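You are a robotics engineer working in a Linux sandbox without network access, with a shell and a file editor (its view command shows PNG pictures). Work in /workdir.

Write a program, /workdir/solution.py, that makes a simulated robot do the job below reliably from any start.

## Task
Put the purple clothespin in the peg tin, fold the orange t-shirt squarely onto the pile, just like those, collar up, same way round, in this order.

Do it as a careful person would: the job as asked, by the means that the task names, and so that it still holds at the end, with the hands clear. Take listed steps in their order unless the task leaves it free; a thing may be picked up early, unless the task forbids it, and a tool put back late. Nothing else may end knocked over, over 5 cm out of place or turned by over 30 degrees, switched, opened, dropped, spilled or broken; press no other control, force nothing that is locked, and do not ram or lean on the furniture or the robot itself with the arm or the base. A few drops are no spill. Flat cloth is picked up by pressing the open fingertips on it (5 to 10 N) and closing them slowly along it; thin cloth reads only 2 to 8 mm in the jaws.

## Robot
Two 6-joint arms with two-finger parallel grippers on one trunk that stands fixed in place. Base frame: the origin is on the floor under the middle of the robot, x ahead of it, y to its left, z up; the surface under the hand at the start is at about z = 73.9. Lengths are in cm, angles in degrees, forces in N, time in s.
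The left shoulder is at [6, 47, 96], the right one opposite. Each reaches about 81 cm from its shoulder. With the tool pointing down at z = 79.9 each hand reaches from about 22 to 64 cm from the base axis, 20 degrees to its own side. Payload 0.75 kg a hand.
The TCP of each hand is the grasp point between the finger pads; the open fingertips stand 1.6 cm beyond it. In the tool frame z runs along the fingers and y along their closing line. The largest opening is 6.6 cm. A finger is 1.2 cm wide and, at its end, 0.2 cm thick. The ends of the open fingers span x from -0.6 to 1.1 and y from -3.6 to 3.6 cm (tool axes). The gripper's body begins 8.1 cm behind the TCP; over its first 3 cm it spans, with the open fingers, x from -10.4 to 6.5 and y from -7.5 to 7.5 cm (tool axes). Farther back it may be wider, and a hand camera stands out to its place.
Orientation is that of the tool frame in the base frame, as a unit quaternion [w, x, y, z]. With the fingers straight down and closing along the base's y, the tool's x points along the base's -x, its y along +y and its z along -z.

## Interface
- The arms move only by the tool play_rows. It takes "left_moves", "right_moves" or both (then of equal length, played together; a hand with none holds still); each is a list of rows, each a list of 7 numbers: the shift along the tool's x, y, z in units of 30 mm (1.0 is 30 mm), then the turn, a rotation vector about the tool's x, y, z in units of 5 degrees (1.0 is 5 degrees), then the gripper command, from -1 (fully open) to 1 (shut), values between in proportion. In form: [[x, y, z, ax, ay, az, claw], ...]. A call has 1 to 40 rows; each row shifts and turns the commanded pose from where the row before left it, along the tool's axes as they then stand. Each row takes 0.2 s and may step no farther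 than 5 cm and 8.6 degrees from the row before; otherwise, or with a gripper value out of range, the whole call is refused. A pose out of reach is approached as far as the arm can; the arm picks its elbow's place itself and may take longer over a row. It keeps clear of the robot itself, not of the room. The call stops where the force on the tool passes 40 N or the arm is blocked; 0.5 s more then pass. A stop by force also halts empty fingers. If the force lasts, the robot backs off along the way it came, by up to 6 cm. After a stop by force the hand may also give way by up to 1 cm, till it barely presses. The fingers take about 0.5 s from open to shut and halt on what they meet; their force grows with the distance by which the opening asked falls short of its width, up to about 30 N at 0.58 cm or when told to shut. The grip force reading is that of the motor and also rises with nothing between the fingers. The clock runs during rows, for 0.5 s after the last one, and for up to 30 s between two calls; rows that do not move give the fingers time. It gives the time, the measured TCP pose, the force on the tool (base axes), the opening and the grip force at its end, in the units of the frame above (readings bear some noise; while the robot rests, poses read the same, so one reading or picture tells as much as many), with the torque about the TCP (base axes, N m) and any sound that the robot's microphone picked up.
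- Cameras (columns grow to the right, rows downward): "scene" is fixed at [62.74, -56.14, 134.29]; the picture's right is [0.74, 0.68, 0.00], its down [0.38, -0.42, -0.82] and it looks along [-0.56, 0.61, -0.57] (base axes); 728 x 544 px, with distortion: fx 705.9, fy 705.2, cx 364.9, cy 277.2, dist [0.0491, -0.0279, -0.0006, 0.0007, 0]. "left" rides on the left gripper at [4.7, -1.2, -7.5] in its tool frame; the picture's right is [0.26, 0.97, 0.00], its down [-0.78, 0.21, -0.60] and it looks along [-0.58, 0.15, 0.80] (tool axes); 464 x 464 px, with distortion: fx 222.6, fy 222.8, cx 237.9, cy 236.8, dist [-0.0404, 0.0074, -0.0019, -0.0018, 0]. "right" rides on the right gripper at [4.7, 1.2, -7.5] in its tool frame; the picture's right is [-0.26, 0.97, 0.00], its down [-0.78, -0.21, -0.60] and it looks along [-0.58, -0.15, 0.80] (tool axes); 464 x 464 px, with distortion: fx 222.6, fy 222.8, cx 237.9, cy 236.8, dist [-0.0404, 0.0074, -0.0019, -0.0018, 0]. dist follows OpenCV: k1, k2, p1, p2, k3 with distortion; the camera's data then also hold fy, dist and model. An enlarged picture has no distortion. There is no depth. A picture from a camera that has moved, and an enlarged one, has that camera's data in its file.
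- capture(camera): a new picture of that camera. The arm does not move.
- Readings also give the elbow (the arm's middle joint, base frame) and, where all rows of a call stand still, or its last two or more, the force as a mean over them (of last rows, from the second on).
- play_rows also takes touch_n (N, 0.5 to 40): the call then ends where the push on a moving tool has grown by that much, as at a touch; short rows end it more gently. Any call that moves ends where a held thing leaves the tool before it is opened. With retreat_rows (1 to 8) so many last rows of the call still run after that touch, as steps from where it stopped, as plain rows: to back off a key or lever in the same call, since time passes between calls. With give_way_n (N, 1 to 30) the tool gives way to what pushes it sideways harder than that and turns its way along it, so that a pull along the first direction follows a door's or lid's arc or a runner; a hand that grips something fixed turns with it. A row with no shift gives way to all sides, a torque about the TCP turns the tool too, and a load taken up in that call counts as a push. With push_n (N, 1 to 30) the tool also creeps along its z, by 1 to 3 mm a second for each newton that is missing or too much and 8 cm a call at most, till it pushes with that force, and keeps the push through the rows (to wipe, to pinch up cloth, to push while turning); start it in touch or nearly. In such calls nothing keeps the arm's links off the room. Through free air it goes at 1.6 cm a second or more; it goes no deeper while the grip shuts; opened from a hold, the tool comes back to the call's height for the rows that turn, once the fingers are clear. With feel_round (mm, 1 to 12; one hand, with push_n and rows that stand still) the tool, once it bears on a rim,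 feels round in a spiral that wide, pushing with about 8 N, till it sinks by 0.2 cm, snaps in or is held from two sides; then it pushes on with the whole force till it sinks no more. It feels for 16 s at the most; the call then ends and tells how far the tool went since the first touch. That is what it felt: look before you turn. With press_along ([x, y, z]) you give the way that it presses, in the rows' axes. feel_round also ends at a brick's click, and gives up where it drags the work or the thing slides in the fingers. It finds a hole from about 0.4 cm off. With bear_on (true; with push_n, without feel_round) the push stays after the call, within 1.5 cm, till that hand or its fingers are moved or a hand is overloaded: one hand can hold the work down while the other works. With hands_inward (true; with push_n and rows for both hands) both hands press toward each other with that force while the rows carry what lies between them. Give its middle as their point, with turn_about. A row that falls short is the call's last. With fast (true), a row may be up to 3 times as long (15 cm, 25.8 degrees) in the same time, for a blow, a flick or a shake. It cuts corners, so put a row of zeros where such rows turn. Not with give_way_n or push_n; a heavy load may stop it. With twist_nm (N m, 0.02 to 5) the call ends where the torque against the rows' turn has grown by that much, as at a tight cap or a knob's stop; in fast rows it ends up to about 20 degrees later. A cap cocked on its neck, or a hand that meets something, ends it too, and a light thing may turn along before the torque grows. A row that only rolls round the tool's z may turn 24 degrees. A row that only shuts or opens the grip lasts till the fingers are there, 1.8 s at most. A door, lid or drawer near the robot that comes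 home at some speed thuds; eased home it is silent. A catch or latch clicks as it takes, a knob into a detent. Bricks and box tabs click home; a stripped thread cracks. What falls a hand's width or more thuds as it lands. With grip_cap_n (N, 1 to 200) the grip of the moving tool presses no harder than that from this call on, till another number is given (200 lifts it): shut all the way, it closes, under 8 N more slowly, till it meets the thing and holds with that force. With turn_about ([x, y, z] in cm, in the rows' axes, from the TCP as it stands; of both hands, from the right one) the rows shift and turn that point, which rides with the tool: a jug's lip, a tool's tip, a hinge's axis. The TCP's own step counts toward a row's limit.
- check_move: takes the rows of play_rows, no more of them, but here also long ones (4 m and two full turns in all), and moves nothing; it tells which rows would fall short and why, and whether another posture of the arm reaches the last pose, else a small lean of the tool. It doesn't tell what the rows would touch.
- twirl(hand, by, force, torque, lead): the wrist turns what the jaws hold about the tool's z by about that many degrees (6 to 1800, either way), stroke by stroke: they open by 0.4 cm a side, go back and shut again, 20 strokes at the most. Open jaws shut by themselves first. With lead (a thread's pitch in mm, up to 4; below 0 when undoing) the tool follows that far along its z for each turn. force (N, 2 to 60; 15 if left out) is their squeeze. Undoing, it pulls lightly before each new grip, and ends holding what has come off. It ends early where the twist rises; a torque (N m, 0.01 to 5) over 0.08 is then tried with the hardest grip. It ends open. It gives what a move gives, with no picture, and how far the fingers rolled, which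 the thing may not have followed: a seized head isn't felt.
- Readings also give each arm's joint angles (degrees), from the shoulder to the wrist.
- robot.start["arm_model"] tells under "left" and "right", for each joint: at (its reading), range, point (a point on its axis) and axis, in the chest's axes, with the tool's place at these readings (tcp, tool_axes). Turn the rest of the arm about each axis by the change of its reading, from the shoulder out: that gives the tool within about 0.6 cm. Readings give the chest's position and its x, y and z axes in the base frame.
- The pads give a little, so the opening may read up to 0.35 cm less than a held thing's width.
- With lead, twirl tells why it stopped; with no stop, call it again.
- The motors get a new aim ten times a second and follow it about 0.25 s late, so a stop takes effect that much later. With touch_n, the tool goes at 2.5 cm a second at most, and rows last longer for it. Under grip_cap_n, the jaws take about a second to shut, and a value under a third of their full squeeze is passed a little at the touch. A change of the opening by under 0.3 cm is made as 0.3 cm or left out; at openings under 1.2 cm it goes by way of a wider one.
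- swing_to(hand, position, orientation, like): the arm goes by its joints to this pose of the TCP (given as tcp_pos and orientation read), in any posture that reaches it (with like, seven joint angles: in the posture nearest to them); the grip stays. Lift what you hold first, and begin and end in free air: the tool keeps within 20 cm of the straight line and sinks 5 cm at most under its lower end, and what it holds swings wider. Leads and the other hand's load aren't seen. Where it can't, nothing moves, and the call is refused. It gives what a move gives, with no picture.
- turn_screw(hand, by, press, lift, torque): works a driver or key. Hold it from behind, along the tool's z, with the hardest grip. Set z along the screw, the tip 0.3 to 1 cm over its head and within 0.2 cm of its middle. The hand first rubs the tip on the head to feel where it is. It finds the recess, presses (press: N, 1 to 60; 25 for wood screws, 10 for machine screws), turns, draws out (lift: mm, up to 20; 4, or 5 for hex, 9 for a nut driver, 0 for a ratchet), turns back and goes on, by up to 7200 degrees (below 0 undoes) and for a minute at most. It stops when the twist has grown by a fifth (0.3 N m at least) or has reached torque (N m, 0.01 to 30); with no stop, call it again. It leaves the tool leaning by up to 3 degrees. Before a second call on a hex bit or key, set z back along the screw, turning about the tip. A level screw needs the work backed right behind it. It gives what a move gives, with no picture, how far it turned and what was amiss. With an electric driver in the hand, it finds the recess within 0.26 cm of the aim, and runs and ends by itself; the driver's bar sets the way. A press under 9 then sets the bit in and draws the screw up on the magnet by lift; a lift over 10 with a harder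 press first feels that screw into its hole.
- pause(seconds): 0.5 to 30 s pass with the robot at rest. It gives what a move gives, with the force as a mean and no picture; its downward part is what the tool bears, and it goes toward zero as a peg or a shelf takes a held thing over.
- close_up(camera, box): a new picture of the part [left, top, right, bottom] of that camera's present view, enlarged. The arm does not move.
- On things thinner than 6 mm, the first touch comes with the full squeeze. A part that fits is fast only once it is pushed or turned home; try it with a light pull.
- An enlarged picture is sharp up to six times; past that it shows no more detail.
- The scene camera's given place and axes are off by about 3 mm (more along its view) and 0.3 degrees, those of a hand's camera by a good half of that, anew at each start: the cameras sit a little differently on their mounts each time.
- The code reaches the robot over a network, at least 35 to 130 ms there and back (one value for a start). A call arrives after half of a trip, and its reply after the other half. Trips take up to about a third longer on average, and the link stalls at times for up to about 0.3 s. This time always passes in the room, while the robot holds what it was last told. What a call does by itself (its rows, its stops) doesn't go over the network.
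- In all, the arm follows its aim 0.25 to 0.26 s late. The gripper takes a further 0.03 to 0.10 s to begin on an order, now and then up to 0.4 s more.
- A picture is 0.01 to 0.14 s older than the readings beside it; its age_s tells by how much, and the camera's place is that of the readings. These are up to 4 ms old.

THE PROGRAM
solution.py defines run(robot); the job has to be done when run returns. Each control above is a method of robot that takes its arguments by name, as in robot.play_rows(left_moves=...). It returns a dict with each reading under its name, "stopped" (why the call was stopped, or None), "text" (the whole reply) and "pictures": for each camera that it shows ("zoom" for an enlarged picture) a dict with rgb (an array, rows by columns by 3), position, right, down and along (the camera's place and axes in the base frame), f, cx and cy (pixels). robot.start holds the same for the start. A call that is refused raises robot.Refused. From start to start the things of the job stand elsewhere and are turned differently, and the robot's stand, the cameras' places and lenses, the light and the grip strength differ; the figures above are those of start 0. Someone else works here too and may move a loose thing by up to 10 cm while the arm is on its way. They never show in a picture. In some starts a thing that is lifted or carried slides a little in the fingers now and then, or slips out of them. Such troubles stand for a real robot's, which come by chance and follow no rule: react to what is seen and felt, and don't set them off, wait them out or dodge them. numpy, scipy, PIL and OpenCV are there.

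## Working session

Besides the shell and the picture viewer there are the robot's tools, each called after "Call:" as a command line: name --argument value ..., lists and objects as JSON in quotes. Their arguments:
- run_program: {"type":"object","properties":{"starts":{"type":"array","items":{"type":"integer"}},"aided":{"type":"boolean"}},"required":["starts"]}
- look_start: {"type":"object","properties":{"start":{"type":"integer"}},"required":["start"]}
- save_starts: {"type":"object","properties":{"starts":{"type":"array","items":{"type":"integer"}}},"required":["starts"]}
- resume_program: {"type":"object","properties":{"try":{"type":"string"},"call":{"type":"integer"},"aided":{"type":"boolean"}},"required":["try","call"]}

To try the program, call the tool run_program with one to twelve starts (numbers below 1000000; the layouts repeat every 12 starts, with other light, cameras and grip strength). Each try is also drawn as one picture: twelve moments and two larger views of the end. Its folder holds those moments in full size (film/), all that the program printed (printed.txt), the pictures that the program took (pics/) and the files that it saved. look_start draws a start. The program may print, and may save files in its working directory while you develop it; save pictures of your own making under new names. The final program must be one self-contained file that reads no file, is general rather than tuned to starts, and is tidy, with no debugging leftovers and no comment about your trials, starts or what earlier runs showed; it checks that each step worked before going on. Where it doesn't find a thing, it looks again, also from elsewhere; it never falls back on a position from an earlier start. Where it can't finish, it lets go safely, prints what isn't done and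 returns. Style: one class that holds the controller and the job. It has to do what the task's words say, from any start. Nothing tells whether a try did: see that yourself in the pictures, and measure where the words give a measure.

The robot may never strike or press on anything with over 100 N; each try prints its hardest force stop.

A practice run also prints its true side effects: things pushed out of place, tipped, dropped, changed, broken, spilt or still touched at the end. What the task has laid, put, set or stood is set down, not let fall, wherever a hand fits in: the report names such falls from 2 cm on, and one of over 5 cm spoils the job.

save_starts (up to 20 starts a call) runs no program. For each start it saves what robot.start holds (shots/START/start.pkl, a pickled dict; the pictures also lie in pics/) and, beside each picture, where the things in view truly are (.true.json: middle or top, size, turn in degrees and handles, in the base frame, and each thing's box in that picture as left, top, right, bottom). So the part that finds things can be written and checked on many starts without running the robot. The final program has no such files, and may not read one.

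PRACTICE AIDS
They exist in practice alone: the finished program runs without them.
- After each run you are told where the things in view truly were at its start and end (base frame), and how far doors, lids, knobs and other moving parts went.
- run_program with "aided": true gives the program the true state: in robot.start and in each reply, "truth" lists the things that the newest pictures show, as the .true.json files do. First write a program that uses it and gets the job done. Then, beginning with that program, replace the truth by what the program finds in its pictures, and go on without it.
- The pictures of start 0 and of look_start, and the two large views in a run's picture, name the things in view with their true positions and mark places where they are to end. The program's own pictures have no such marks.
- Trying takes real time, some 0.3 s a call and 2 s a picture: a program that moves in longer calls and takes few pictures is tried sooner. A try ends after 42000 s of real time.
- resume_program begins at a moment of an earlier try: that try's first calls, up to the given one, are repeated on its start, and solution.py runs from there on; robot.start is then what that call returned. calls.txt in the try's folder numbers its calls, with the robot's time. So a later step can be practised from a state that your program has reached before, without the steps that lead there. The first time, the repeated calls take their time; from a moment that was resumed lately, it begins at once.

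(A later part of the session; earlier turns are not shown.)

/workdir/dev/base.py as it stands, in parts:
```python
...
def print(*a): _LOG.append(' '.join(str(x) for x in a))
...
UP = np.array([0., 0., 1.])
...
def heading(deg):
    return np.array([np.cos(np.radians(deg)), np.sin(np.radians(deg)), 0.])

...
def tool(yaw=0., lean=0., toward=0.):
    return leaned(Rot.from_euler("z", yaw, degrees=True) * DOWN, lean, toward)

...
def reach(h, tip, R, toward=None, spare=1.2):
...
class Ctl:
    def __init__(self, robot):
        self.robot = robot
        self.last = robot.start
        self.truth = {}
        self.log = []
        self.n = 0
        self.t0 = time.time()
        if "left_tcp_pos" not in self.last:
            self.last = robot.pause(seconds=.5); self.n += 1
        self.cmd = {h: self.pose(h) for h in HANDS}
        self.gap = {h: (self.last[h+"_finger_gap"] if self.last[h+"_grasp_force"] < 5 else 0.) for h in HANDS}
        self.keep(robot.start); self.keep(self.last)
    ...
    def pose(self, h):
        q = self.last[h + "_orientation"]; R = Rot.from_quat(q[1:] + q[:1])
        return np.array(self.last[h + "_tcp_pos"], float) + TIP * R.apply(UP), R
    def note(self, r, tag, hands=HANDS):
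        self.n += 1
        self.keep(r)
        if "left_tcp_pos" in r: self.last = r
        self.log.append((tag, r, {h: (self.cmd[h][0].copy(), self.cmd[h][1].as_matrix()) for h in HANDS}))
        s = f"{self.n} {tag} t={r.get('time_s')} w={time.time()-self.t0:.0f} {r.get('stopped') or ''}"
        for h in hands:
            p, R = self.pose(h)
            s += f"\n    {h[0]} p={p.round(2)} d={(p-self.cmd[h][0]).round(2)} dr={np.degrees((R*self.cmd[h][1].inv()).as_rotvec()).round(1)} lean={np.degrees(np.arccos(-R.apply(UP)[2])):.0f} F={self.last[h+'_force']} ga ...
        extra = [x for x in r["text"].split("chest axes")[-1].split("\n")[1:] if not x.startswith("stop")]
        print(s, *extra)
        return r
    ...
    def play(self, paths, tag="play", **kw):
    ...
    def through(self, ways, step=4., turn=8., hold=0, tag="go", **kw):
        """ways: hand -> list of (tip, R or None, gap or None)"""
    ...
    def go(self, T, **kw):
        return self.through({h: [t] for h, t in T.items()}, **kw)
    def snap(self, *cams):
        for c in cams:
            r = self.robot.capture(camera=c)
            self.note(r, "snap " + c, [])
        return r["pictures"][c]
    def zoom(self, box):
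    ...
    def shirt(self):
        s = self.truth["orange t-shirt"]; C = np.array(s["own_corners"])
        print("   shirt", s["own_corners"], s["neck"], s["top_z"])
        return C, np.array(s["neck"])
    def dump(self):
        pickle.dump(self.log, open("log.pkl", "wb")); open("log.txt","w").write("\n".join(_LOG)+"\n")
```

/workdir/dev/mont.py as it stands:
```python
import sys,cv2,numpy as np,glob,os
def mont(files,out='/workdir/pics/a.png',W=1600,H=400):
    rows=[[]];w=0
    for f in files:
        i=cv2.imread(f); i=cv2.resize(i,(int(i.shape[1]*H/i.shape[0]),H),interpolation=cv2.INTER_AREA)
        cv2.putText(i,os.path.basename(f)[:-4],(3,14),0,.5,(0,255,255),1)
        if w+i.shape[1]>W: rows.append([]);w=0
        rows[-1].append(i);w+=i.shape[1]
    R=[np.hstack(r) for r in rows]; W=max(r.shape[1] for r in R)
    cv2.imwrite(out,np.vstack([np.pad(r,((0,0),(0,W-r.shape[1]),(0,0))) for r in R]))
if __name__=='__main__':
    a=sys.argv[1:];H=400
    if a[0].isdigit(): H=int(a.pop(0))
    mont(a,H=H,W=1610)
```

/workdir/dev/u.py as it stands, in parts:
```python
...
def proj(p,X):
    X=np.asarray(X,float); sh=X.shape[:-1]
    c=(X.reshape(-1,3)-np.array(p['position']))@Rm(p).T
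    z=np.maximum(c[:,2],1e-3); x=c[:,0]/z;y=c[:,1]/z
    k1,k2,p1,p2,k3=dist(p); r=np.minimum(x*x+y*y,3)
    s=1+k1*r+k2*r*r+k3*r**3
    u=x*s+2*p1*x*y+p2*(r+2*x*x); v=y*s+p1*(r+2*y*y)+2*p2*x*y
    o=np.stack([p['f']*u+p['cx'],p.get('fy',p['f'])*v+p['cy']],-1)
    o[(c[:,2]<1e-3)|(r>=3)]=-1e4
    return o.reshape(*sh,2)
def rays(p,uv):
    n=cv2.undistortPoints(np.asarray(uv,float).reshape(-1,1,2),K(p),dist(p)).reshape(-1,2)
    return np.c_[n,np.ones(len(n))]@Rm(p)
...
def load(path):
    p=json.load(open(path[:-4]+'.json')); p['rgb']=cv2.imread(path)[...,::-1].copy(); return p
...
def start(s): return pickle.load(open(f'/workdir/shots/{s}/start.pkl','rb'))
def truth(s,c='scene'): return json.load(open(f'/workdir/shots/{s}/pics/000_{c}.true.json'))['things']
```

```bash
cd /workdir/dev; cat > pnp.py <<'EOF'
from u import *
from scipy.spatial.transform import Rotation as Rot
from scipy.optimize import least_squares
from scipy import ndimage as ni
H=[(0,16.65),(26.5,16.65),(24.9,20.3),(34.4,25.5),(40.8,14),(43.8,6.6),(45,5.3),(43.9,2.8),(43.5,0)]
OUT=np.array(H+[(u,-v) for u,v in H[-2::-1]])
S=10
m=np.zeros((1000,1000),np.uint8); cv2.fillPoly(m,[np.round((OUT[:,::-1]+[50,25])*S*16).astype(np.int32)],1,shift=4)
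SD=(ni.distance_transform_edt(1-m)-ni.distance_transform_edt(m)+m)/S
def edge(p):
    hsv=cv2.cvtColor(cv2.GaussianBlur(p['rgb'],(3,3),0),cv2.COLOR_RGB2HSV).astype(int)
    m=((hsv[...,0]>3)&(hsv[...,0]<19)&(hsv[...,1]>115)&(hsv[...,2]>85)).astype(np.uint8)
    n,l,st,_=cv2.connectedComponentsWithStats(m); m=(l==1+np.argmax(st[1:,4])).astype(np.uint8)
    dark=cv2.dilate(cv2.morphologyEx((hsv[...,2]<80).astype(np.uint8),cv2.MORPH_OPEN,np.ones((5,5))),np.ones((15,15)))
    c=np.vstack([x[:,0] for x in cv2.findContours(m,cv2.RETR_EXTERNAL,cv2.CHAIN_APPROX_NONE)[0]])
    k=(dark[c[:,1],c[:,0]]==0)&(c.min(1)>2)&(c[:,0]<m.shape[1]-3)&(c[:,1]<m.shape[0]-3)
    return c[k]
def fit(p,sh,tcp):
    C=np.array(sh['own_corners']); o=(C[0]+C[1])/2; u=np.array(sh['neck'])-o; u[2]=0; u/=np.linalg.norm(u); v=np.array([-u[1],u[0],0])
    d=rays(p,edge(p)); pos=np.array(p['position'])
    def res(x):
        R=Rot.from_rotvec(np.radians(x[:3])); q=tcp+R.apply(pos-tcp)+x[3:]; e=R.apply(d); t=(o[2]-q[2])/e[:,2]
        X=q+e*t[:,None]-o
        return np.r_[ni.map_coordinates(SD,[(X@u+25)*S,(X@v+50)*S],order=1,mode='nearest')/t*222,x[3:]*1.]
    x=np.zeros(6)
    for f in (10,1): r=least_squares(res,x,loss='cauchy',f_scale=f,diff_step=None); x=r.x
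    return x,np.median(abs(r.fun)),np.sqrt(np.diag(np.linalg.inv(r.jac.T@r.jac+1e-6*np.eye(6))))
if __name__=='__main__':
  np.set_printoptions(suppress=True,precision=1,linewidth=200)
  for s in (6,10,9):
    L=pickle.load(open(f'../runs/006_start{s}/log.pkl','rb')); sh=[x for x in truth(s) if x['name']=='orange t-shirt'][0]
    for h in ('left','right'):
        print(s,h)
        for tag,r,_ in [('go',start(s),0),('snap '+h,start(s),0)]+L:
            if tag=='go': last=r
            if tag=='snap '+h:
                tcp=np.array(last[h+'_tcp_pos']); q=last[h+'_orientation']; R=Rot.from_quat(q[1:]+q[:1])
                x,e,sd=fit(r['pictures'][h],sh,tcp); J=np.array(last[h+'_joint angles'])
                A=Rot.from_euler('z',J[0]*(-1 if h=='left' else 1),degrees=True)
                print('  ',J[[0,1,3,4,5,6]].round().astype(int),'arm',A.inv().apply(x[:3]),'tool',R.inv().apply(x[:3]),'dp(arm)',A.inv().apply(x[3:]),round(e,1),round(sd[:3].max(),1))
EOF
python3 pnp.py
```

```text
6 left
   [43 16 82  0 83 42] arm [-2.4 -2.8  0.1] tool [ 3.7 -0.5 -0.1] dp(arm) [-0.6  0.6 -0.9] 0.4 0.2
   [37 14 73  0 95 37] arm [-2.8 -2.4 -0.4] tool [ 3.6 -0.2  0.4] dp(arm) [-0.4  0.8 -0.8] 0.4 0.3
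   [ 33  26  42   0 112 -12] arm [-2.9 -1.4 -0.6] tool [ 2.6 -2.   0.6] dp(arm) [ 0.3  0.8 -0.5] 0.4 0.1
   [ 33  26  42   0 112 -57] arm [-3.5 -1.3 -0.9] tool [ 0.8 -3.6  0.9] dp(arm) [ 0.5  0.7 -0.6] 0.5 0.2
   [ 33  22  77   0  81 -58] arm [-3.5 -1.2  0.1] tool [ 0.9 -3.6 -0.1] dp(arm) [ 0.7  0.3 -0.7] 0.6 0.1
   [ 22  16  92  26  65 -77] arm [-3.4 -0.8  2. ] tool [-0.4 -3.5 -2. ] dp(arm) [ 0.9  0.3 -0.4] 0.7 0.1
   [ 60  -4 107 -24  66  68] arm [-2.2 -0.7  0.5] tool [ 1.4  1.6 -1.2] dp(arm) [-0.3  0.1  0. ] 0.5 0.1
   [41 19 88  0 73 41] arm [-1.  -3.8  0.4] tool [ 3.3 -2.2 -0.4] dp(arm) [-0.4  0.6 -2. ] 0.4 0.5
   [37 13 73  0 95 37] arm [-2.7 -2.2 -0.3] tool [ 3.5 -0.1  0.4] dp(arm) [-0.4  0.7 -0.7] 0.5 0.3
   [  27    5   84    0   92 -108] arm [-3.3 -1.4 -0.6] tool [-2.3 -2.7  0.6] dp(arm) [ 0.4 -0.  -0.7] 0.7 0.1
   [ 21 -20  91   7 101 -38] arm [-2.3 -1.8 -0.6] tool [ 0.7 -2.9  0.5] dp(arm) [ 0.  -0.  -0.2] 0.4 0.2
6 right
   [43 16 82  0 83 42] arm [-8.2 -3.6  0.6] tool [ 3.6 -8.2 -0.5] dp(arm) [ 0.9  0.8 -3.6] 0.3 0.7
   [36 13 73  0 95 36] arm [-10.8  -1.   -0.2] tool [ 8.1 -7.2  0.5] dp(arm) [ 2.   3.2 -3.1] 0.3 1.5
   [ 33  26  42   0 112 -12] arm [-3.3 -1.8 -0.8] tool [ 3.6 -1.1  0.8] dp(arm) [ 0.4  0.2 -0.5] 0.4 0.2
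   [ 33  26  42   0 112 -57] arm [-3.  -1.1 -0.6] tool [2.6 1.9 0.5] dp(arm) [ 0.6  0.1 -0.3] 0.5 0.2
   [ 33  22  77   0  80 -57] arm [-3.  -1.7  1.7] tool [ 3.   1.6 -1.7] dp(arm) [ 0.4  0.1 -0.8] 0.6 0.1
   [ 22  16  92  26  65 -77] arm [-2.8 -0.7  0.9] tool [ 1.2  2.3 -1.5] dp(arm) [-0.1  0.2 -0.9] 0.6 0.1
   [ 60  -4 107 -24  66  67] arm [-6.1 -3.1  1.9] tool [-0.4 -6.8 -1.9] dp(arm) [ 1.1 -0.  -2.2] 0.4 0.3
   [41 20 87  0 73 41] arm [-7.3 -3.1  1.1] tool [ 3.5 -7.1 -1.1] dp(arm) [ 1.2  0.5 -2.8] 0.3 0.5
   [37 13 73  0 95 37] arm [-11.1  -1.2  -0.2] tool [ 8.2 -7.6  0.4] dp(arm) [ 1.9  3.4 -3.3] 0.3 1.3
   [  27    5   84    0   92 -108] arm [-3.1 -1.7  0.5] tool [ 0.7  3.5 -0.5] dp(arm) [-0.2 -0.3 -0.6] 0.5 0.1
   [ 21 -20  90   7 101 -38] arm [-4.7 -3.  -1.5] tool [5.7 0.6 0.5] dp(arm) [-1.2  1.3 -0.7] 0.4 0.3
10 left
   [ 61  23  57   0 102  61] arm [-0.1  1.  -2.2] tool [-0.9  0.6  2.2] dp(arm) [-1.1  1.   0.4] 0.3 0.2
   [36 13 72  0 95 37] arm [ 5.9 -2.2 -1.6] tool [-3.4 -5.3  1.5] dp(arm) [-0.5 -1.4 -5. ] 0.3 0.7
   [ 33  24  45   1 111 -12] arm [-0.7  1.7 -2.3] tool [1.1 1.5 2.3] dp(arm) [0.2 1.1 0.1] 0.5 0.1
   [ 33  26  43   1 112 -57] arm [-1.6  1.9 -2.7] tool [ 2.4 -0.3  2.7] dp(arm) [ 0.3  1.2 -0.2] 0.5 0.2
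   [ 33  22  78   1  80 -57] arm [-1.5  1.9 -2.9] tool [ 2.4 -0.2  2.9] dp(arm) [ 0.5  0.7 -0.3] 0.6 0.1
   [ 22  16  92  26  65 -77] arm [-1.4  1.  -3.7] tool [ 2.9 -0.8  2.8] dp(arm) [ 0.6  0.3 -0.2] 0.9 0.1
   [ 60  -4 107 -24  65  67] arm [ 1.2  1.9 -1.6] tool [-1.4 -0.   2.4] dp(arm) [-0.7  0.7  0.1] 0.6 0.2
   [40 20 87  0 74 41] arm [ 1.1 -0.7 -2.3] tool [-0.4 -1.2  2.3] dp(arm) [-0.1  1.2 -1.9] 0.5 0.5
   [36 13 74  0 94 36] arm [ 5.5 -2.  -1.6] tool [-3.3 -4.9  1.5] dp(arm) [-0.4 -1.2 -4.8] 0.3 0.7
   [  26    4   84    0   92 -109] arm [-1.8  2.  -3.6] tool [ 1.4 -2.3  3.6] dp(arm) [ 0.6  1.  -0.6] 0.8 0.1
   [ 21 -20  91   7 101 -38] arm [ 0.1  1.6 -3. ] tool [1.5 1.3 2.7] dp(arm) [0.2 1.  1. ] 0.4 0.2
10 right
   [40  5 84  0 92 40] arm [-5.7  0.6  3.6] tool [ 4.8 -3.2 -3.5] dp(arm) [0.  0.1 0. ] 0.2 1.7
   [37 12 73  0 95 36] arm [-8.9 -0.7  3. ] tool [ 6.8 -5.9 -2.9] dp(arm) [ 0.8  1.2 -4. ] 0.3 0.9
   [ 33  26  42   0 112 -12] arm [-4.   1.1  2.2] tool [ 3.7  2.  -2.2] dp(arm) [ 0.4 -0.3 -0.2] 0.3 0.2
   [ 33  26  41   0 113 -57] arm [-3.5  1.6  2.8] tool [ 0.5  3.8 -2.7] dp(arm) [ 0.7 -0.8 -0.3] 0.4 0.2
   [ 33  23  77   0  80 -57] arm [-3.4  1.2  5.8] tool [ 0.9  3.6 -5.7] dp(arm) [ 0.7 -1.  -0.9] 0.5 0.1
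   [ 22  16  92  25  65 -77] arm [-4.1  0.5  6.3] tool [-1.6  4.1 -6.2] dp(arm) [ 0.2 -0.3 -1.2] 0.7 0.1
   [ 60  -4 107 -24  66  67] arm [-6.7  0.6  4.8] tool [ 1.5 -5.5 -6. ] dp(arm) [ 0.9 -1.3 -1.9] 0.3 0.3
   [41 20 87  0 73 41] arm [-7.  -0.6  5.2] tool [ 4.9 -5.  -5.2] dp(arm) [ 1.  -0.5 -2.7] 0.3 0.4
   [37 13 73  0 95 36] arm [-8.9 -0.9  3.1] tool [ 6.7 -6.  -2.9] dp(arm) [ 0.8  1.2 -4. ] 0.3 0.9
   [  27    4   84    0   92 -108] arm [-4.6  1.1  4.6] tool [-2.5  4.1 -4.6] dp(arm) [ 0.4 -1.  -0.3] 0.7 0.2
   [ 22 -20  90   6 101 -38] arm [-5.1  0.5  2.9] tool [ 3.   3.6 -3.5] dp(arm) [-0.  -0.6 -0.3] 0.5 0.2
9 left
   [53 24 60  0 98 53] arm [-1.  -1.4  1.6] tool [ 1.8 -0.  -1.5] dp(arm) [-0.2  1.  -0.1] 0.4 0.2
   [36 13 72  0 95 37] arm [6.1 0.  2.1] tool [-4.9 -3.7 -2.2] dp(arm) [ 1.5 -3.  -2.2] 0.3 1.6
   [ 32  25  44   1 111 -12] arm [-1.6 -2.3  1.4] tool [ 1.1 -2.6 -1.4] dp(arm) [-0.1  0.9 -1.3] 0.5 0.3
   [ 32  25  43   0 111 -57] arm [-1.7 -1.7  1.3] tool [-0.5 -2.3 -1.3] dp(arm) [ 0.3  0.6 -0.9] 0.7 0.3
   [ 32  22  78   0  80 -57] arm [-1.3 -0.9  2.3] tool [-0.1 -1.6 -2.3] dp(arm) [ 1.  -0.2 -0.7] 1.1 0.2
   [ 22  16  92  26  65 -77] arm [-2.1 -0.9  1.7] tool [-0.8 -2.3 -1.5] dp(arm) [ 0.7 -0.1 -1. ] 0.7 0.1
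   [ 60  -4 107 -24  66  68] arm [ 1.4 -3.   1.1] tool [ 1.2 -2.7 -1.8] dp(arm) [ 0.1  0.3 -2.1] 0.4 0.2
   [40 19 87  0 73 41] arm [ 2.4 -2.7  2.1] tool [-0.1 -3.6 -2.1] dp(arm) [ 0.4 -0.3 -1.9] 0.4 0.6
   [36 13 74  0 94 36] arm [ 6.9 -0.2  2.2] tool [-5.4 -4.2 -2.3] dp(arm) [ 1.5 -3.3 -2.5] 0.3 1.5
   [  26    4   84    0   92 -108] arm [-2.  -2.   1.2] tool [-2.6 -1.2 -1.1] dp(arm) [ 0.3  0.1 -1.4] 0.7 0.2
   [ 21 -20  91   7 101 -38] arm [-0.1 -2.2  1.8] tool [-1.7 -1.8 -1.6] dp(arm) [ 0.1 -0.8 -1.2] 0.4 0.3
9 right
   [41 10 94  0 77 41] arm [-4.6 -0.2 -3.3] tool [ 3.3 -3.1  3.4] dp(arm) [-0.4 -0.3 -3.4] 0.3 0.6
   [36 12 73  0 95 36] arm [-5.1 -1.4 -3.5] tool [ 3.3 -4.2  3.6] dp(arm) [-1.6  1.1 -3.9] 0.3 1.0
   [ 33  26  43   0 112 -12] arm [ 1.5  1.8 -3.4] tool [-1.8  1.5  3.4] dp(arm) [-0.8 -1.8 -1. ] 0.3 0.3
   [ 33  26  42   0 112 -57] arm [ 0.8  3.1 -3.1] tool [-3.   1.   3.1] dp(arm) [-0.3 -1.3 -0.3] 0.6 0.2
   [ 33  22  77   0  80 -57] arm [ 0.9  3.1 -2.9] tool [-3.1  0.9  2.9] dp(arm) [-0.  -1.  -0.5] 0.6 0.1
   [ 22  16  92  26  65 -77] arm [-0.1  3.7 -2. ] tool [-2.2  1.4  3.3] dp(arm) [-1.7  0.   1. ] 0.6 0.1
   [ 60  -4 107 -24  66  67] arm [-2.1 -0.5 -3.9] tool [ 2.1 -2.   3.3] dp(arm) [-1.1 -1.4 -2.2] 0.4 0.3
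   [40 20 87  0 73 41] arm [-3.3 -0.7 -2.8] tool [ 2.  -2.7  2.8] dp(arm) [-0.8 -0.7 -2.6] 0.3 0.6
   [36 13 74  0 95 36] arm [-6.   0.1 -3.5] tool [ 4.8 -3.5  3.6] dp(arm) [-0.8  1.5 -3.6] 0.3 1.1
   [  27    5   84    0   92 -108] arm [ 2.5  2.  -3.2] tool [-1.1 -3.   3.2] dp(arm) [-0.2 -1.8 -2.3] 0.5 0.2
   [ 21 -20  90   6 101 -37] arm [-0.6  1.2 -3.4] tool [0.3 1.3 3.4] dp(arm) [-1.6  0.4 -1.5] 0.4 0.3
```

```bash
cd /workdir; cat > dev/vis.py <<'EOF'

def project(p, X):
    X = np.asarray(X, float)
    c = (X - p["position"]) @ np.array([p["right"], p["down"], p["along"]]).T
    z = np.maximum(c[..., 2], 1e-3); x, y = c[..., 0] / z, c[..., 1] / z
    k1, k2, p1, p2, k3 = p.get("dist", np.zeros(5)); r = np.minimum(x * x + y * y, 3)
    s = 1 + k1 * r + k2 * r * r + k3 * r ** 3
    u = x * s + 2 * p1 * x * y + p2 * (r + 2 * x * x); v = y * s + p1 * (r + 2 * y * y) + 2 * p2 * x * y
    o = np.stack([p["f"] * u + p["cx"], p.get("fy", p["f"]) * v + p["cy"]], -1)
    o[r >= 3] = -1e4
    return o

def sample(p, X):
    uv = project(p, X).astype(np.float32)
    return cv2.remap(p["rgb"], uv[..., 0], uv[..., 1], cv2.INTER_LINEAR)

def edge_near(p, at, out, span=(-2, 2)):
    """offset along out of the cloth's edge"""
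    t = np.cross(UP, out)
    a, b = np.meshgrid(np.arange(span[0], span[1], .1), np.arange(-4, 4, .05), indexing="ij")
    im = sample(p, at + a[..., None] * t + b[..., None] * out).astype(float)
    sat = (im[..., 0] - im[..., 2]) / (im[..., 0] + 10)
    cloth = (sat > .42) & (im[..., 0] > 70); table = (sat < .36) & (im.max(-1) > 90)
    found = []
    for i in range(len(a)):
        k = np.nonzero(cloth[i, :-8] & table[i, 4:-4] & table[i, 8:])[0]
        if len(k): found.append(b[i, k[-1]] + .05)
    return np.median(found) if len(found) > 4 else None
EOF
cat > dev/e3.py <<'EOF'

def run(robot):
    c = Ctl(robot); S = {"left": 1, "right": -1}
    try:
        C, N = c.shirt(); z = C[0, 2] - .15
        o = (C[0] + C[1]) / 2; o[2] = z; yaw = np.degrees(np.arctan2(*(N - o)[[1, 0]]))
        F = lambda u, v, w=0.: o + u * heading(yaw) + v * heading(yaw + 90) + w * UP
        out = {h: s * heading(yaw + 90) for h, s in S.items()}
        c.go({h: (F(12, s * 19, 18), tool()) for h, s in S.items()})
        for name, u, gap, outside, tilt in [("M3", 4, 3.5, .7, 30), ("M1", 13, 4.5, 1., 8), ("M2", 21, 4., -.6, 0)]:
            R = {h: reach(h, F(u, s * 14, 3), tool(yaw, tilt, yaw - 90 * s), toward=yaw) for h, s in S.items()}
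            def tip(h, e, w):
                y = R[h].apply([0, S[h], 0]); return e + out[h] * outside - y * gap / 2 - R[h].apply(UP) * w
            E = {h: F(u, s * 16.65) for h, s in S.items()}
            c.through({h: [(tip(h, E[h], 4), R[h], 5.5), (tip(h, E[h], 1.5),)] for h in S}, hold=1)
            for h in S:
                d = edge_near(c.snap(h), E[h], out[h]); print("edge", h, d)
                err = c.pose(h)[0] - c.cmd[h][0]
                E[h] = E[h] + (d or 0) * out[h] - err * [1, 1, 0]
            c.go({h: (tip(h, E[h], .8), R[h], gap) for h in S})
            c.play({h: [(*c.cmd[h], gap)] * 1 for h in S}, "press", push_n=6)
            c.snap(*S)
            if name == "M3":
                c.play({h: [(c.cmd[h][0] - out[h] * k, c.cmd[h][1], gap) for k in (.5, 1, 1.5)] + [(c.cmd[h][0] - out[h] * 1.5, c.cmd[h][1], g) for g in (2.5, 1.5, 0, 0)] for h in S}, "close", push_n=5)
            else:
                c.play({h: [(*c.cmd[h], g) for g in list(np.arange(gap - .7, 1.2, -.7)) + [0, 0]] for h in S}, "close", push_n=6)
            c.go({h: (c.cmd[h][0] + UP * 2.5 + out[h] * .5,) for h in S}, step=1, tag="lift")
            print("RES", name, [(c.last[h + "_finger_gap"], c.last[h + "_grasp_force"]) for h in S])
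            c.snap(*S)
            if name == "M2": break
            c.through({h: [(c.cmd[h][0] - UP * 1 + out[h] * 1.,), (None, None, 3), (c.cmd[h][0] + out[h] * 2.5 + UP * 3,)] for h in S}, step=1.5, tag="drop")
    finally:
        c.dump()
EOF
sed -i 's/np.arccos(-R.apply(UP)\[2\])/np.arccos(min(1,-R.apply(UP)[2]))/' dev/base.py
cat dev/base.py dev/vis.py dev/e3.py > solution.py
```

```text
(no output)
```

Call:
run_program --starts '[1,2,3,5,8,11]' --aided true

```text
start 1: the program ran to its end; ended at 36 s after 36 calls; force stops 0; side effects: yard tee is still touched; picture: runs/007_start1/film.png
truly, at the start (base frame, cm): purple clothespin middle [29.1, 24.8, 74.3], turned 60.0 degrees; peg tin top [26.7, -49.7, 74.3], turned -179.0 degrees; orange t-shirt middle [46.8, -11.0, 74.1], its own corners (two of the hem, then the upper outer ends) [[22.4, -25.9, 74.0], [24.9, 7.3, 74.1], [60.1, 13.3, 74.1], [56.4, -37.1, 74.1]], the middle of its top edge [67.0, -12.5, 74.0], 100% lying open; folded child t-shirt middle [50.0, -51.2, 77.0], turned -111.0 degrees; folded child t-shirt middle [49.9, -50.8, 74.8], turned -113.0 degrees; peg tin middle [26.7, -49.7, 75.9], turned -89.0 degrees; clothespin jaw middle [29.9, 24.5, 74.3], turned to -0.0 degrees (shut 0.0, open 14.0)
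truly, at the end (base frame, cm): purple clothespin middle [29.1, 24.8, 74.3], turned 60.0 degrees; peg tin top [26.7, -49.7, 74.3], turned -179.0 degrees; orange t-shirt middle [45.2, -10.9, 74.2], its own corners (two of the hem, then the upper outer ends) [[23.5, -26.2, 74.9], [24.5, 6.5, 74.6], [56.5, 13.2, 74.2], [54.2, -36.4, 74.1]], the middle of its top edge [64.2, -11.9, 74.0], 97% lying open; clothespin jaw middle [29.9, 24.5, 74.3], turned to -0.0 degrees (shut 0.0, open 14.0); folded child t-shirt middle [49.9, -50.8, 74.8], turned -113.0 degrees; folded child t-shirt middle [50.0, -51.2, 77.0], turned -111.0 degrees; peg tin middle [26.7, -49.7, 75.9], turned -89.0 degrees
truly, parts that move: clothespin jaw turns from 0 (shut) to 14 (open) degrees: -0 at the start, -0 to -0 on the way, -0 at the end

start 2: the program ran to its end; ended at 38 s after 36 calls; force stops 0; side effects: yard tee is still touched; picture: runs/007_start2/film.png
truly, at the start (base frame, cm): purple clothespin middle [38.0, 25.7, 75.4], turned -161.0 degrees; peg tin top [33.8, -42.2, 75.4], turned 170.0 degrees; orange t-shirt middle [47.2, -10.3, 75.2], its own corners (two of the hem, then the upper outer ends) [[22.8, -25.1, 75.1], [25.5, 8.1, 75.2], [60.6, 13.9, 75.3], [56.6, -36.4, 75.3]], the middle of its top edge [67.4, -12.0, 75.1], 100% lying open; peg tin middle [33.8, -42.2, 77.0], turned -100.0 degrees; clothespin jaw middle [37.7, 26.4, 75.4], turned to -0.0 degrees (shut 0.0, open 14.0); folded child t-shirt middle [55.9, -51.4, 78.1], turned -122.0 degrees; folded child t-shirt middle [55.8, -50.5, 76.0], turned -125.0 degrees
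truly, at the end (base frame, cm): purple clothespin middle [38.0, 25.7, 75.4], turned -161.0 degrees; peg tin top [33.8, -42.2, 75.4], turned 170.0 degrees; orange t-shirt middle [46.1, -10.0, 75.4], its own corners (two of the hem, then the upper outer ends) [[23.6, -24.0, 75.7], [25.8, 8.0, 75.5], [58.1, 13.9, 75.2], [54.8, -35.6, 75.5]], the middle of its top edge [65.3, -11.2, 75.1], 98% lying open; peg tin middle [33.8, -42.2, 77.0], turned -100.0 degrees; clothespin jaw middle [37.7, 26.4, 75.4], turned to -0.0 degrees (shut 0.0, open 14.0); folded child t-shirt middle [55.8, -50.5, 76.0], turned -125.0 degrees; folded child t-shirt middle [55.9, -51.4, 78.1], turned -122.0 degrees
truly, parts that move: clothespin jaw turns from 0 (shut) to 14 (open) degrees: -0 at the start, -0 to -0 on the way, -0 at the end

start 3: the program ran to its end; ended at 36 s after 36 calls; force stops 0; side effects: yard tee is still touched; picture: runs/007_start3/film.png
truly, at the start (base frame, cm): purple clothespin middle [31.1, 38.0, 74.9], turned 16.0 degrees; peg tin top [30.7, -22.7, 74.9], turned 176.0 degrees; orange t-shirt middle [48.1, 8.2, 74.7], its own corners (two of the hem, then the upper outer ends) [[25.9, -9.7, 74.6], [24.0, 23.5, 74.7], [58.1, 34.1, 74.7], [61.0, -16.3, 74.7]], the middle of its top edge [68.3, 9.4, 74.6], 100% lying open; clothespin jaw middle [31.4, 37.2, 74.9], turned to -0.0 degrees (shut 0.0, open 14.0); peg tin middle [30.7, -22.7, 76.4], turned -94.0 degrees
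truly, at the end (base frame, cm): purple clothespin middle [31.1, 38.0, 74.9], turned 16.0 degrees; orange t-shirt middle [47.3, 6.3, 74.7], its own corners (two of the hem, then the upper outer ends) [[25.5, -10.9, 74.6], [24.3, 21.3, 75.8], [56.4, 31.5, 75.4], [59.5, -17.6, 74.6]], the middle of its top edge [67.0, 7.3, 74.6], 100% lying open; clothespin jaw middle [31.4, 37.2, 74.9], turned to -0.0 degrees (shut 0.0, open 14.0); peg tin middle [30.7, -22.7, 76.4], turned -94.0 degrees; folded child t-shirt middle [56.0, -35.3, 75.4], turned -76.0 degrees; folded child t-shirt middle [56.1, -36.2, 77.6], turned -74.0 degrees
truly, parts that move: clothespin jaw turns from 0 (shut) to 14 (open) degrees: -0 at the start, -0 to -0 on the way, -0 at the end

start 5: the program ran to its end; ended at 28 s after 36 calls; force stops 0; side effects: yard tee is still touched; picture: runs/007_start5/film.png
truly, at the start (base frame, cm): purple clothespin middle [26.3, 36.7, 74.4], turned -52.0 degrees; peg tin top [33.4, -22.3, 74.3], turned -174.0 degrees; orange t-shirt middle [49.7, 8.4, 74.1], its own corners (two of the hem, then the upper outer ends) [[28.3, -10.5, 74.1], [25.0, 22.7, 74.1], [58.6, 34.6, 74.2], [63.6, -15.6, 74.2]], the middle of its top edge [69.8, 10.4, 74.0], 100% lying open; peg tin middle [33.4, -22.3, 75.9], turned -84.0 degrees; clothespin jaw middle [25.8, 36.1, 74.4], turned to -0.0 degrees (shut 0.0, open 14.0); folded child t-shirt middle [56.6, -28.0, 77.0], turned -86.0 degrees; folded child t-shirt middle [56.4, -27.9, 74.9], turned -89.0 degrees
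truly, at the end (base frame, cm): purple clothespin middle [26.3, 36.7, 74.4], turned -52.0 degrees; peg tin top [33.4, -22.3, 74.3], turned -174.0 degrees; orange t-shirt middle [49.5, 8.2, 74.2], its own corners (two of the hem, then the upper outer ends) [[29.7, -10.7, 74.0], [25.7, 22.3, 74.0], [57.7, 34.2, 74.1], [62.5, -15.6, 74.1]], the middle of its top edge [68.9, 10.1, 74.0], 100% lying open; peg tin middle [33.4, -22.3, 75.9], turned -84.0 degrees; folded child t-shirt middle [56.4, -27.9, 74.9], turned -89.0 degrees; folded child t-shirt middle [56.6, -28.0, 77.0], turned -86.0 degrees; clothespin jaw middle [25.8, 36.1, 74.4], turned to -0.0 degrees (shut 0.0, open 14.0)
truly, parts that move: clothespin jaw turns from 0 (shut) to 14 (open) degrees: -0 at the start, -0 to -0 on the way, -0 at the end

start 8: the program ran to its end; ended at 36 s after 36 calls; force stops 0; side effects: none; picture: runs/007_start8/film.png
truly, at the start (base frame, cm): purple clothespin middle [28.4, 46.8, 74.1], turned -62.0 degrees; peg tin top [30.3, -25.0, 74.0], turned 168.0 degrees; orange t-shirt middle [50.4, 11.2, 73.8], its own corners (two of the hem, then the upper outer ends) [[29.0, -7.8, 73.8], [25.6, 25.4, 73.8], [59.2, 37.5, 73.9], [64.4, -12.8, 73.9]], the middle of its top edge [70.5, 13.3, 73.8], 100% lying open; peg tin middle [30.3, -25.0, 75.6], turned -102.0 degrees; clothespin jaw middle [27.7, 46.4, 74.1], turned to -0.0 degrees (shut 0.0, open 14.0); folded child t-shirt middle [55.1, -36.7, 76.7], turned -98.0 degrees; folded child t-shirt middle [54.9, -36.9, 74.6], turned -100.0 degrees
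truly, at the end (base frame, cm): purple clothespin middle [28.4, 46.8, 74.1], turned -62.0 degrees; peg tin top [30.3, -25.0, 74.0], turned 168.0 degrees; orange t-shirt middle [49.4, 11.3, 73.8], its own corners (two of the hem, then the upper outer ends) [[29.6, -7.6, 73.8], [25.1, 24.7, 74.6], [57.7, 37.6, 73.8], [63.3, -12.4, 73.8]], the middle of its top edge [69.2, 13.6, 73.8], 100% lying open; peg tin middle [30.3, -25.0, 75.6], turned -102.0 degrees; clothespin jaw middle [27.7, 46.4, 74.1], turned to -0.0 degrees (shut 0.0, open 14.0); folded child t-shirt middle [54.9, -36.9, 74.6], turned -100.0 degrees; folded child t-shirt middle [55.1, -36.7, 76.7], turned -98.0 degrees; mending carton middle [64.0, 65.7, 79.6], turned -94.0 degrees
truly, parts that move: clothespin jaw turns from 0 (shut) to 14 (open) degrees: -0 at the start, -0 to -0 on the way, -0 at the end

start 11: the program ran to its end; ended at 37 s after 36 calls; force stops 0; side effects: yard tee is still touched; picture: runs/007_start11/film.png
truly, at the start (base frame, cm): purple clothespin middle [52.8, 24.0, 74.5], turned 88.0 degrees; peg tin top [33.3, -41.8, 74.4], turned 179.0 degrees; orange t-shirt middle [50.6, -12.0, 74.2], its own corners (two of the hem, then the upper outer ends) [[26.6, -27.5, 74.2], [28.3, 5.8, 74.2], [63.4, 12.6, 74.3], [60.7, -37.8, 74.3]], the middle of its top edge [70.8, -13.1, 74.2], 100% lying open; peg tin middle [33.3, -41.8, 76.0], turned -91.0 degrees; folded child t-shirt middle [54.3, -55.1, 77.1], turned -87.0 degrees; folded child t-shirt middle [54.3, -54.3, 75.0], turned -90.0 degrees; clothespin jaw middle [53.6, 24.1, 74.5], turned to -0.0 degrees (shut 0.0, open 14.0)
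truly, at the end (base frame, cm): purple clothespin middle [52.8, 24.0, 74.5], turned 88.0 degrees; peg tin top [33.3, -41.8, 74.4], turned 179.0 degrees; orange t-shirt middle [49.8, -10.9, 74.4], its own corners (two of the hem, then the upper outer ends) [[27.4, -25.3, 75.2], [29.8, 7.0, 74.3], [62.0, 13.0, 74.2], [58.1, -36.6, 74.3]], the middle of its top edge [69.1, -12.3, 74.2], 98% lying open; peg tin middle [33.3, -41.8, 76.0], turned -91.0 degrees; clothespin jaw middle [53.6, 24.1, 74.5], turned to -0.0 degrees (shut 0.0, open 14.0); folded child t-shirt middle [54.3, -54.3, 75.0], turned -90.0 degrees; folded child t-shirt middle [54.3, -55.1, 77.1], turned -87.0 degrees
truly, parts that move: clothespin jaw turns from 0 (shut) to 14 (open) degrees: -0 at the start, -0 to -0 on the way, -0 at the end
```

```bash
cd /workdir; grep RES runs/007*/log.txt; grep -v snap runs/007_start3/log.txt | grep -v '^  '; for s in 1 2 3 5 8 11; do tail -1 runs/007_start$s/log.txt; done; python3 dev/mont.py 260 $(ls runs/007_start3/pics/*.png | tail -n +4)  $(ls runs/007_start5/pics/*.png | tail -n +4)
```

```text
runs/007_start1/log.txt:RES M3 [(0.27, 32.8), (0.0, 25.7)]
runs/007_start1/log.txt:RES M1 [(0.2, 32.8), (0.2, 33.6)]
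runs/007_start1/log.txt:RES M2 [(0.31, 33.6), (0.34, 33.0)]
runs/007_start11/log.txt:RES M3 [(0.17, 33.1), (0.26, 33.5)]
runs/007_start11/log.txt:RES M1 [(0.22, 33.5), (0.25, 27.1)]
runs/007_start11/log.txt:RES M2 [(0.34, 29.0), (0.5, 4.3)]
runs/007_start2/log.txt:RES M3 [(0.31, 27.7), (0.22, 28.4)]
runs/007_start2/log.txt:RES M1 [(0.21, 27.7), (0.23, 23.2)]
runs/007_start2/log.txt:RES M2 [(0.29, 27.5), (0.36, 17.2)]
runs/007_start3/log.txt:RES M3 [(0.0, 23.0), (0.0, 22.6)]
runs/007_start3/log.txt:RES M1 [(0.0, 22.8), (0.22, 19.7)]
runs/007_start3/log.txt:RES M2 [(0.0, 6.0), (0.25, 7.5)]
runs/007_start5/log.txt:RES M3 [(0.0, 25.2), (0.0, 25.8)]
runs/007_start5/log.txt:RES M1 [(0.0, 25.3), (0.0, 17.5)]
runs/007_start5/log.txt:RES M2 [(0.32, 32.9), (0.36, 25.2)]
runs/007_start8/log.txt:RES M3 [(0.0, 26.1), (0.32, 32.9)]
runs/007_start8/log.txt:RES M1 [(0.32, 25.6), (0.16, 23.6)]
runs/007_start8/log.txt:RES M2 [(0.0, 25.7), (0.0, 25.7)]
1 go t=1.6 w=1 
2 go t=3.5 w=2 
edge left -0.25000000000001316
edge right 0.14999999999998542
5 go t=5.2 w=3 
6 press t=6.0 w=4 
9 close t=8.6 w=13 
10 lift t=9.9 w=17 
RES M3 [(0.0, 23.0), (0.0, 22.6)]
13 drop t=12.5 w=20 
14 go t=14.1 w=21 
edge left -0.25000000000001316
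edge right 0.7999999999999832
17 go t=15.5 w=22 
18 press t=16.3 w=23 
21 close t=19.1 w=42 
22 lift t=20.3 w=53 
RES M1 [(0.0, 22.8), (0.22, 19.7)]
25 drop t=22.5 w=64 
26 go t=24.2 w=67 
edge left -1.3500000000000092
edge right 1.3499999999999812
29 go t=25.8 w=80 
30 press t=26.8 w=88 
33 close t=34.3 w=151 
34 lift t=35.5 w=161 
RES M2 [(0.0, 6.0), (0.25, 7.5)]
36 snap right t=None w=220 
36 snap right t=None w=228 
36 snap right t=None w=164 
36 snap right t=None w=150 
36 snap right t=None w=222 
36 snap right t=None w=236 
```

View /workdir/pics/a.png

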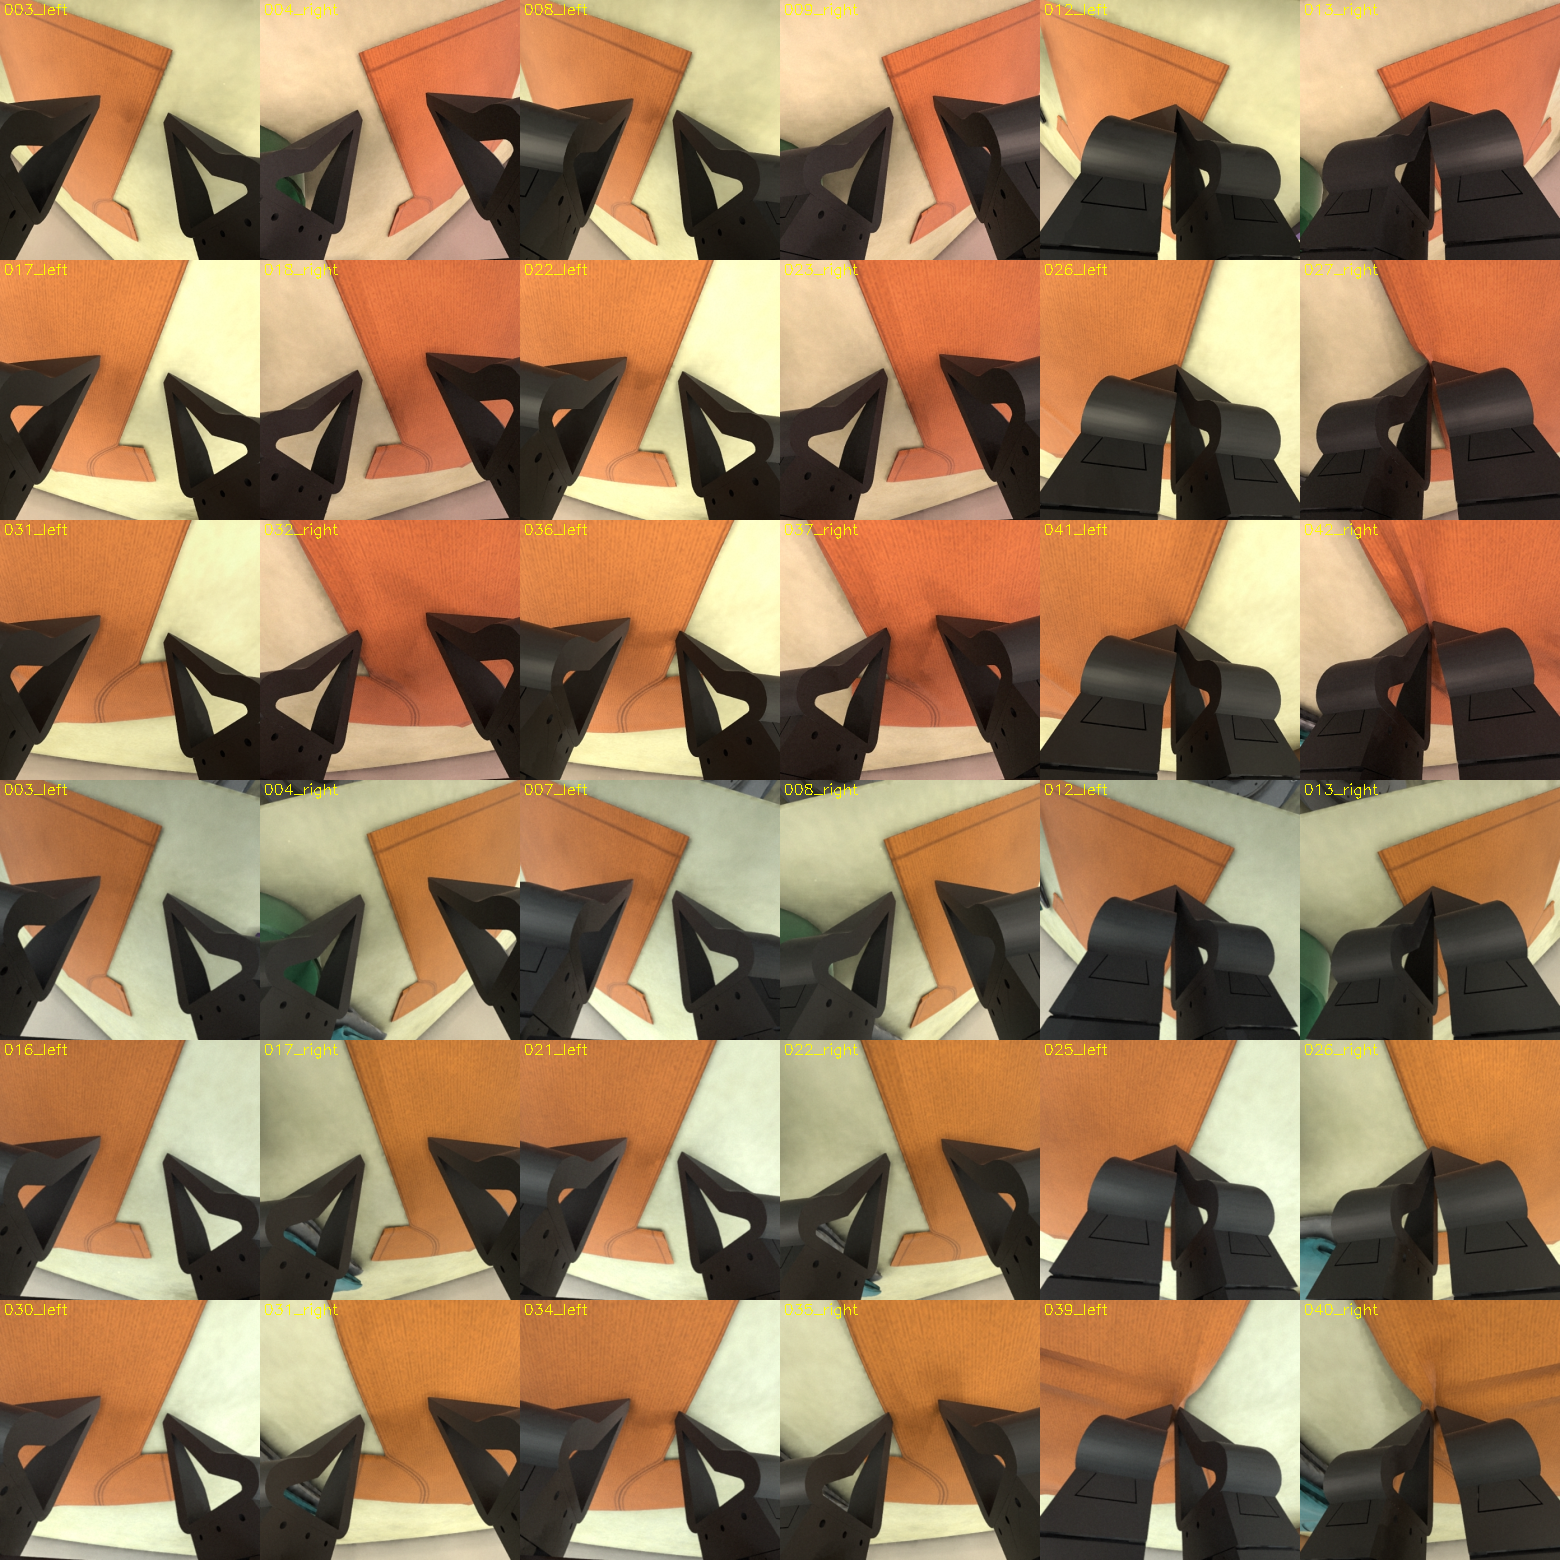

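```bash
cd /workdir/dev; python3 -c "
from u import *
from scipy.spatial.transform import Rotation as Rot
for s in (1,2,3,5,8,11):
    L=pickle.load(open(f'../runs/007_start{s}/log.pkl','rb')); z=truth(s)[0]['foot_top_z'][0]; t=0; line=''
    for tag,r,c in L:
        if tag in('press','close'):
            line+=f'{tag} {r[\"time_s\"]-t:.1f}s '
            for h in ('left','right'):
                q=r[h+'_orientation'];R=Rot.from_quat(q[1:]+q[:1]);g=r[h+'_finger_gap']
                low=min((r[h+'_tcp_pos']+R.apply([0,k*g/2,1.6]))[2] for k in(-1,1))-z
                line+=f'[{low:5.2f} F{r[h+\"_force\"][2]:5.1f} g{g:.2f}] '
            if tag=='close': print(s,line);line=''
        t=r.get('time_s',t)
"
```

```text
1 press 0.8s [ 0.81 F  1.3 g3.50] [ 1.03 F  0.9 g3.50] close 3.9s [ 0.67 F  5.9 g0.27] [ 0.64 F  0.5 g0.00] 
1 press 0.8s [ 0.22 F  5.0 g4.45] [ 0.45 F  0.8 g4.49] close 2.8s [ 0.34 F  8.0 g0.20] [ 0.35 F  8.0 g0.20] 
1 press 0.8s [ 0.45 F  1.0 g4.01] [ 0.42 F  1.3 g4.01] close 8.0s [ 0.39 F  7.7 g0.31] [ 0.31 F  5.9 g0.34] 
2 press 1.0s [ 0.68 F  0.6 g3.50] [ 0.78 F  1.1 g3.50] close 4.9s [ 0.68 F  4.4 g0.32] [ 0.60 F  7.2 g0.22] 
2 press 0.8s [ 0.12 F  0.4 g4.51] [ 0.44 F  0.5 g4.52] close 3.5s [ 0.23 F  7.8 g0.22] [ 0.18 F  6.3 g0.23] 
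2 press 0.9s [ 0.28 F  3.3 g4.00] [ 0.48 F  0.9 g4.03] close 8.0s [ 0.26 F  7.6 g0.29] [ 0.23 F  7.2 g0.36] 
3 press 0.8s [ 1.10 F  1.1 g3.50] [ 1.02 F  1.1 g3.50] close 2.6s [ 1.15 F  1.3 g0.00] [ 0.97 F  1.4 g0.00] 
3 press 0.8s [ 0.58 F -0.1 g4.51] [ 0.70 F  0.7 g4.51] close 2.8s [ 0.04 F  2.7 g0.00] [ 0.12 F  8.8 g0.22] 
3 press 1.0s [ 0.44 F  0.8 g4.00] [ 0.23 F  5.7 g3.98] close 7.5s [ 0.07 F  7.3 g0.00] [ 0.14 F  7.4 g0.25] 
5 press 0.8s [ 0.75 F  0.8 g3.49] [ 0.88 F  1.5 g3.49] close 2.5s [ 0.96 F  1.3 g0.00] [ 0.75 F  1.9 g0.00] 
5 press 0.7s [ 0.54 F  1.5 g4.50] [ 0.44 F  0.5 g4.50] close 2.9s [-0.08 F  9.3 g0.00] [ 0.09 F  7.7 g0.00] 
5 press 0.8s [ 0.17 F  0.6 g4.00] [ 0.22 F  2.8 g4.00] close 2.9s [-0.02 F  6.4 g0.32] [ 0.22 F  6.7 g0.36] 
8 press 0.8s [ 1.22 F  0.4 g3.49] [ 0.93 F  1.5 g3.49] close 3.4s [ 0.80 F  1.0 g0.00] [ 0.53 F  6.6 g0.33] 
8 press 0.8s [ 0.47 F  0.7 g4.50] [ 0.43 F  0.3 g4.51] close 8.3s [ 0.44 F  7.7 g0.32] [ 0.30 F  8.4 g0.16] 
8 press 0.8s [ 0.46 F  3.8 g4.00] [ 0.90 F -0.3 g3.96] close 2.4s [ 0.27 F  7.2 g0.00] [ 0.35 F  0.9 g0.00] 
11 press 0.8s [ 0.80 F  0.4 g3.50] [ 1.02 F  1.0 g3.50] close 5.6s [ 0.40 F  5.2 g0.18] [ 0.54 F  5.6 g0.28] 
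11 press 0.8s [ 0.11 F  0.6 g4.48] [ 0.39 F  1.7 g4.46] close 3.4s [ 0.19 F  6.7 g0.22] [ 0.20 F  7.7 g0.25] 
11 press 0.7s [ 0.49 F  2.9 g4.04] [ 0.32 F  2.2 g3.95] close 7.5s [ 0.47 F  8.1 g0.73] [ 0.26 F  7.2 g0.53] 
```

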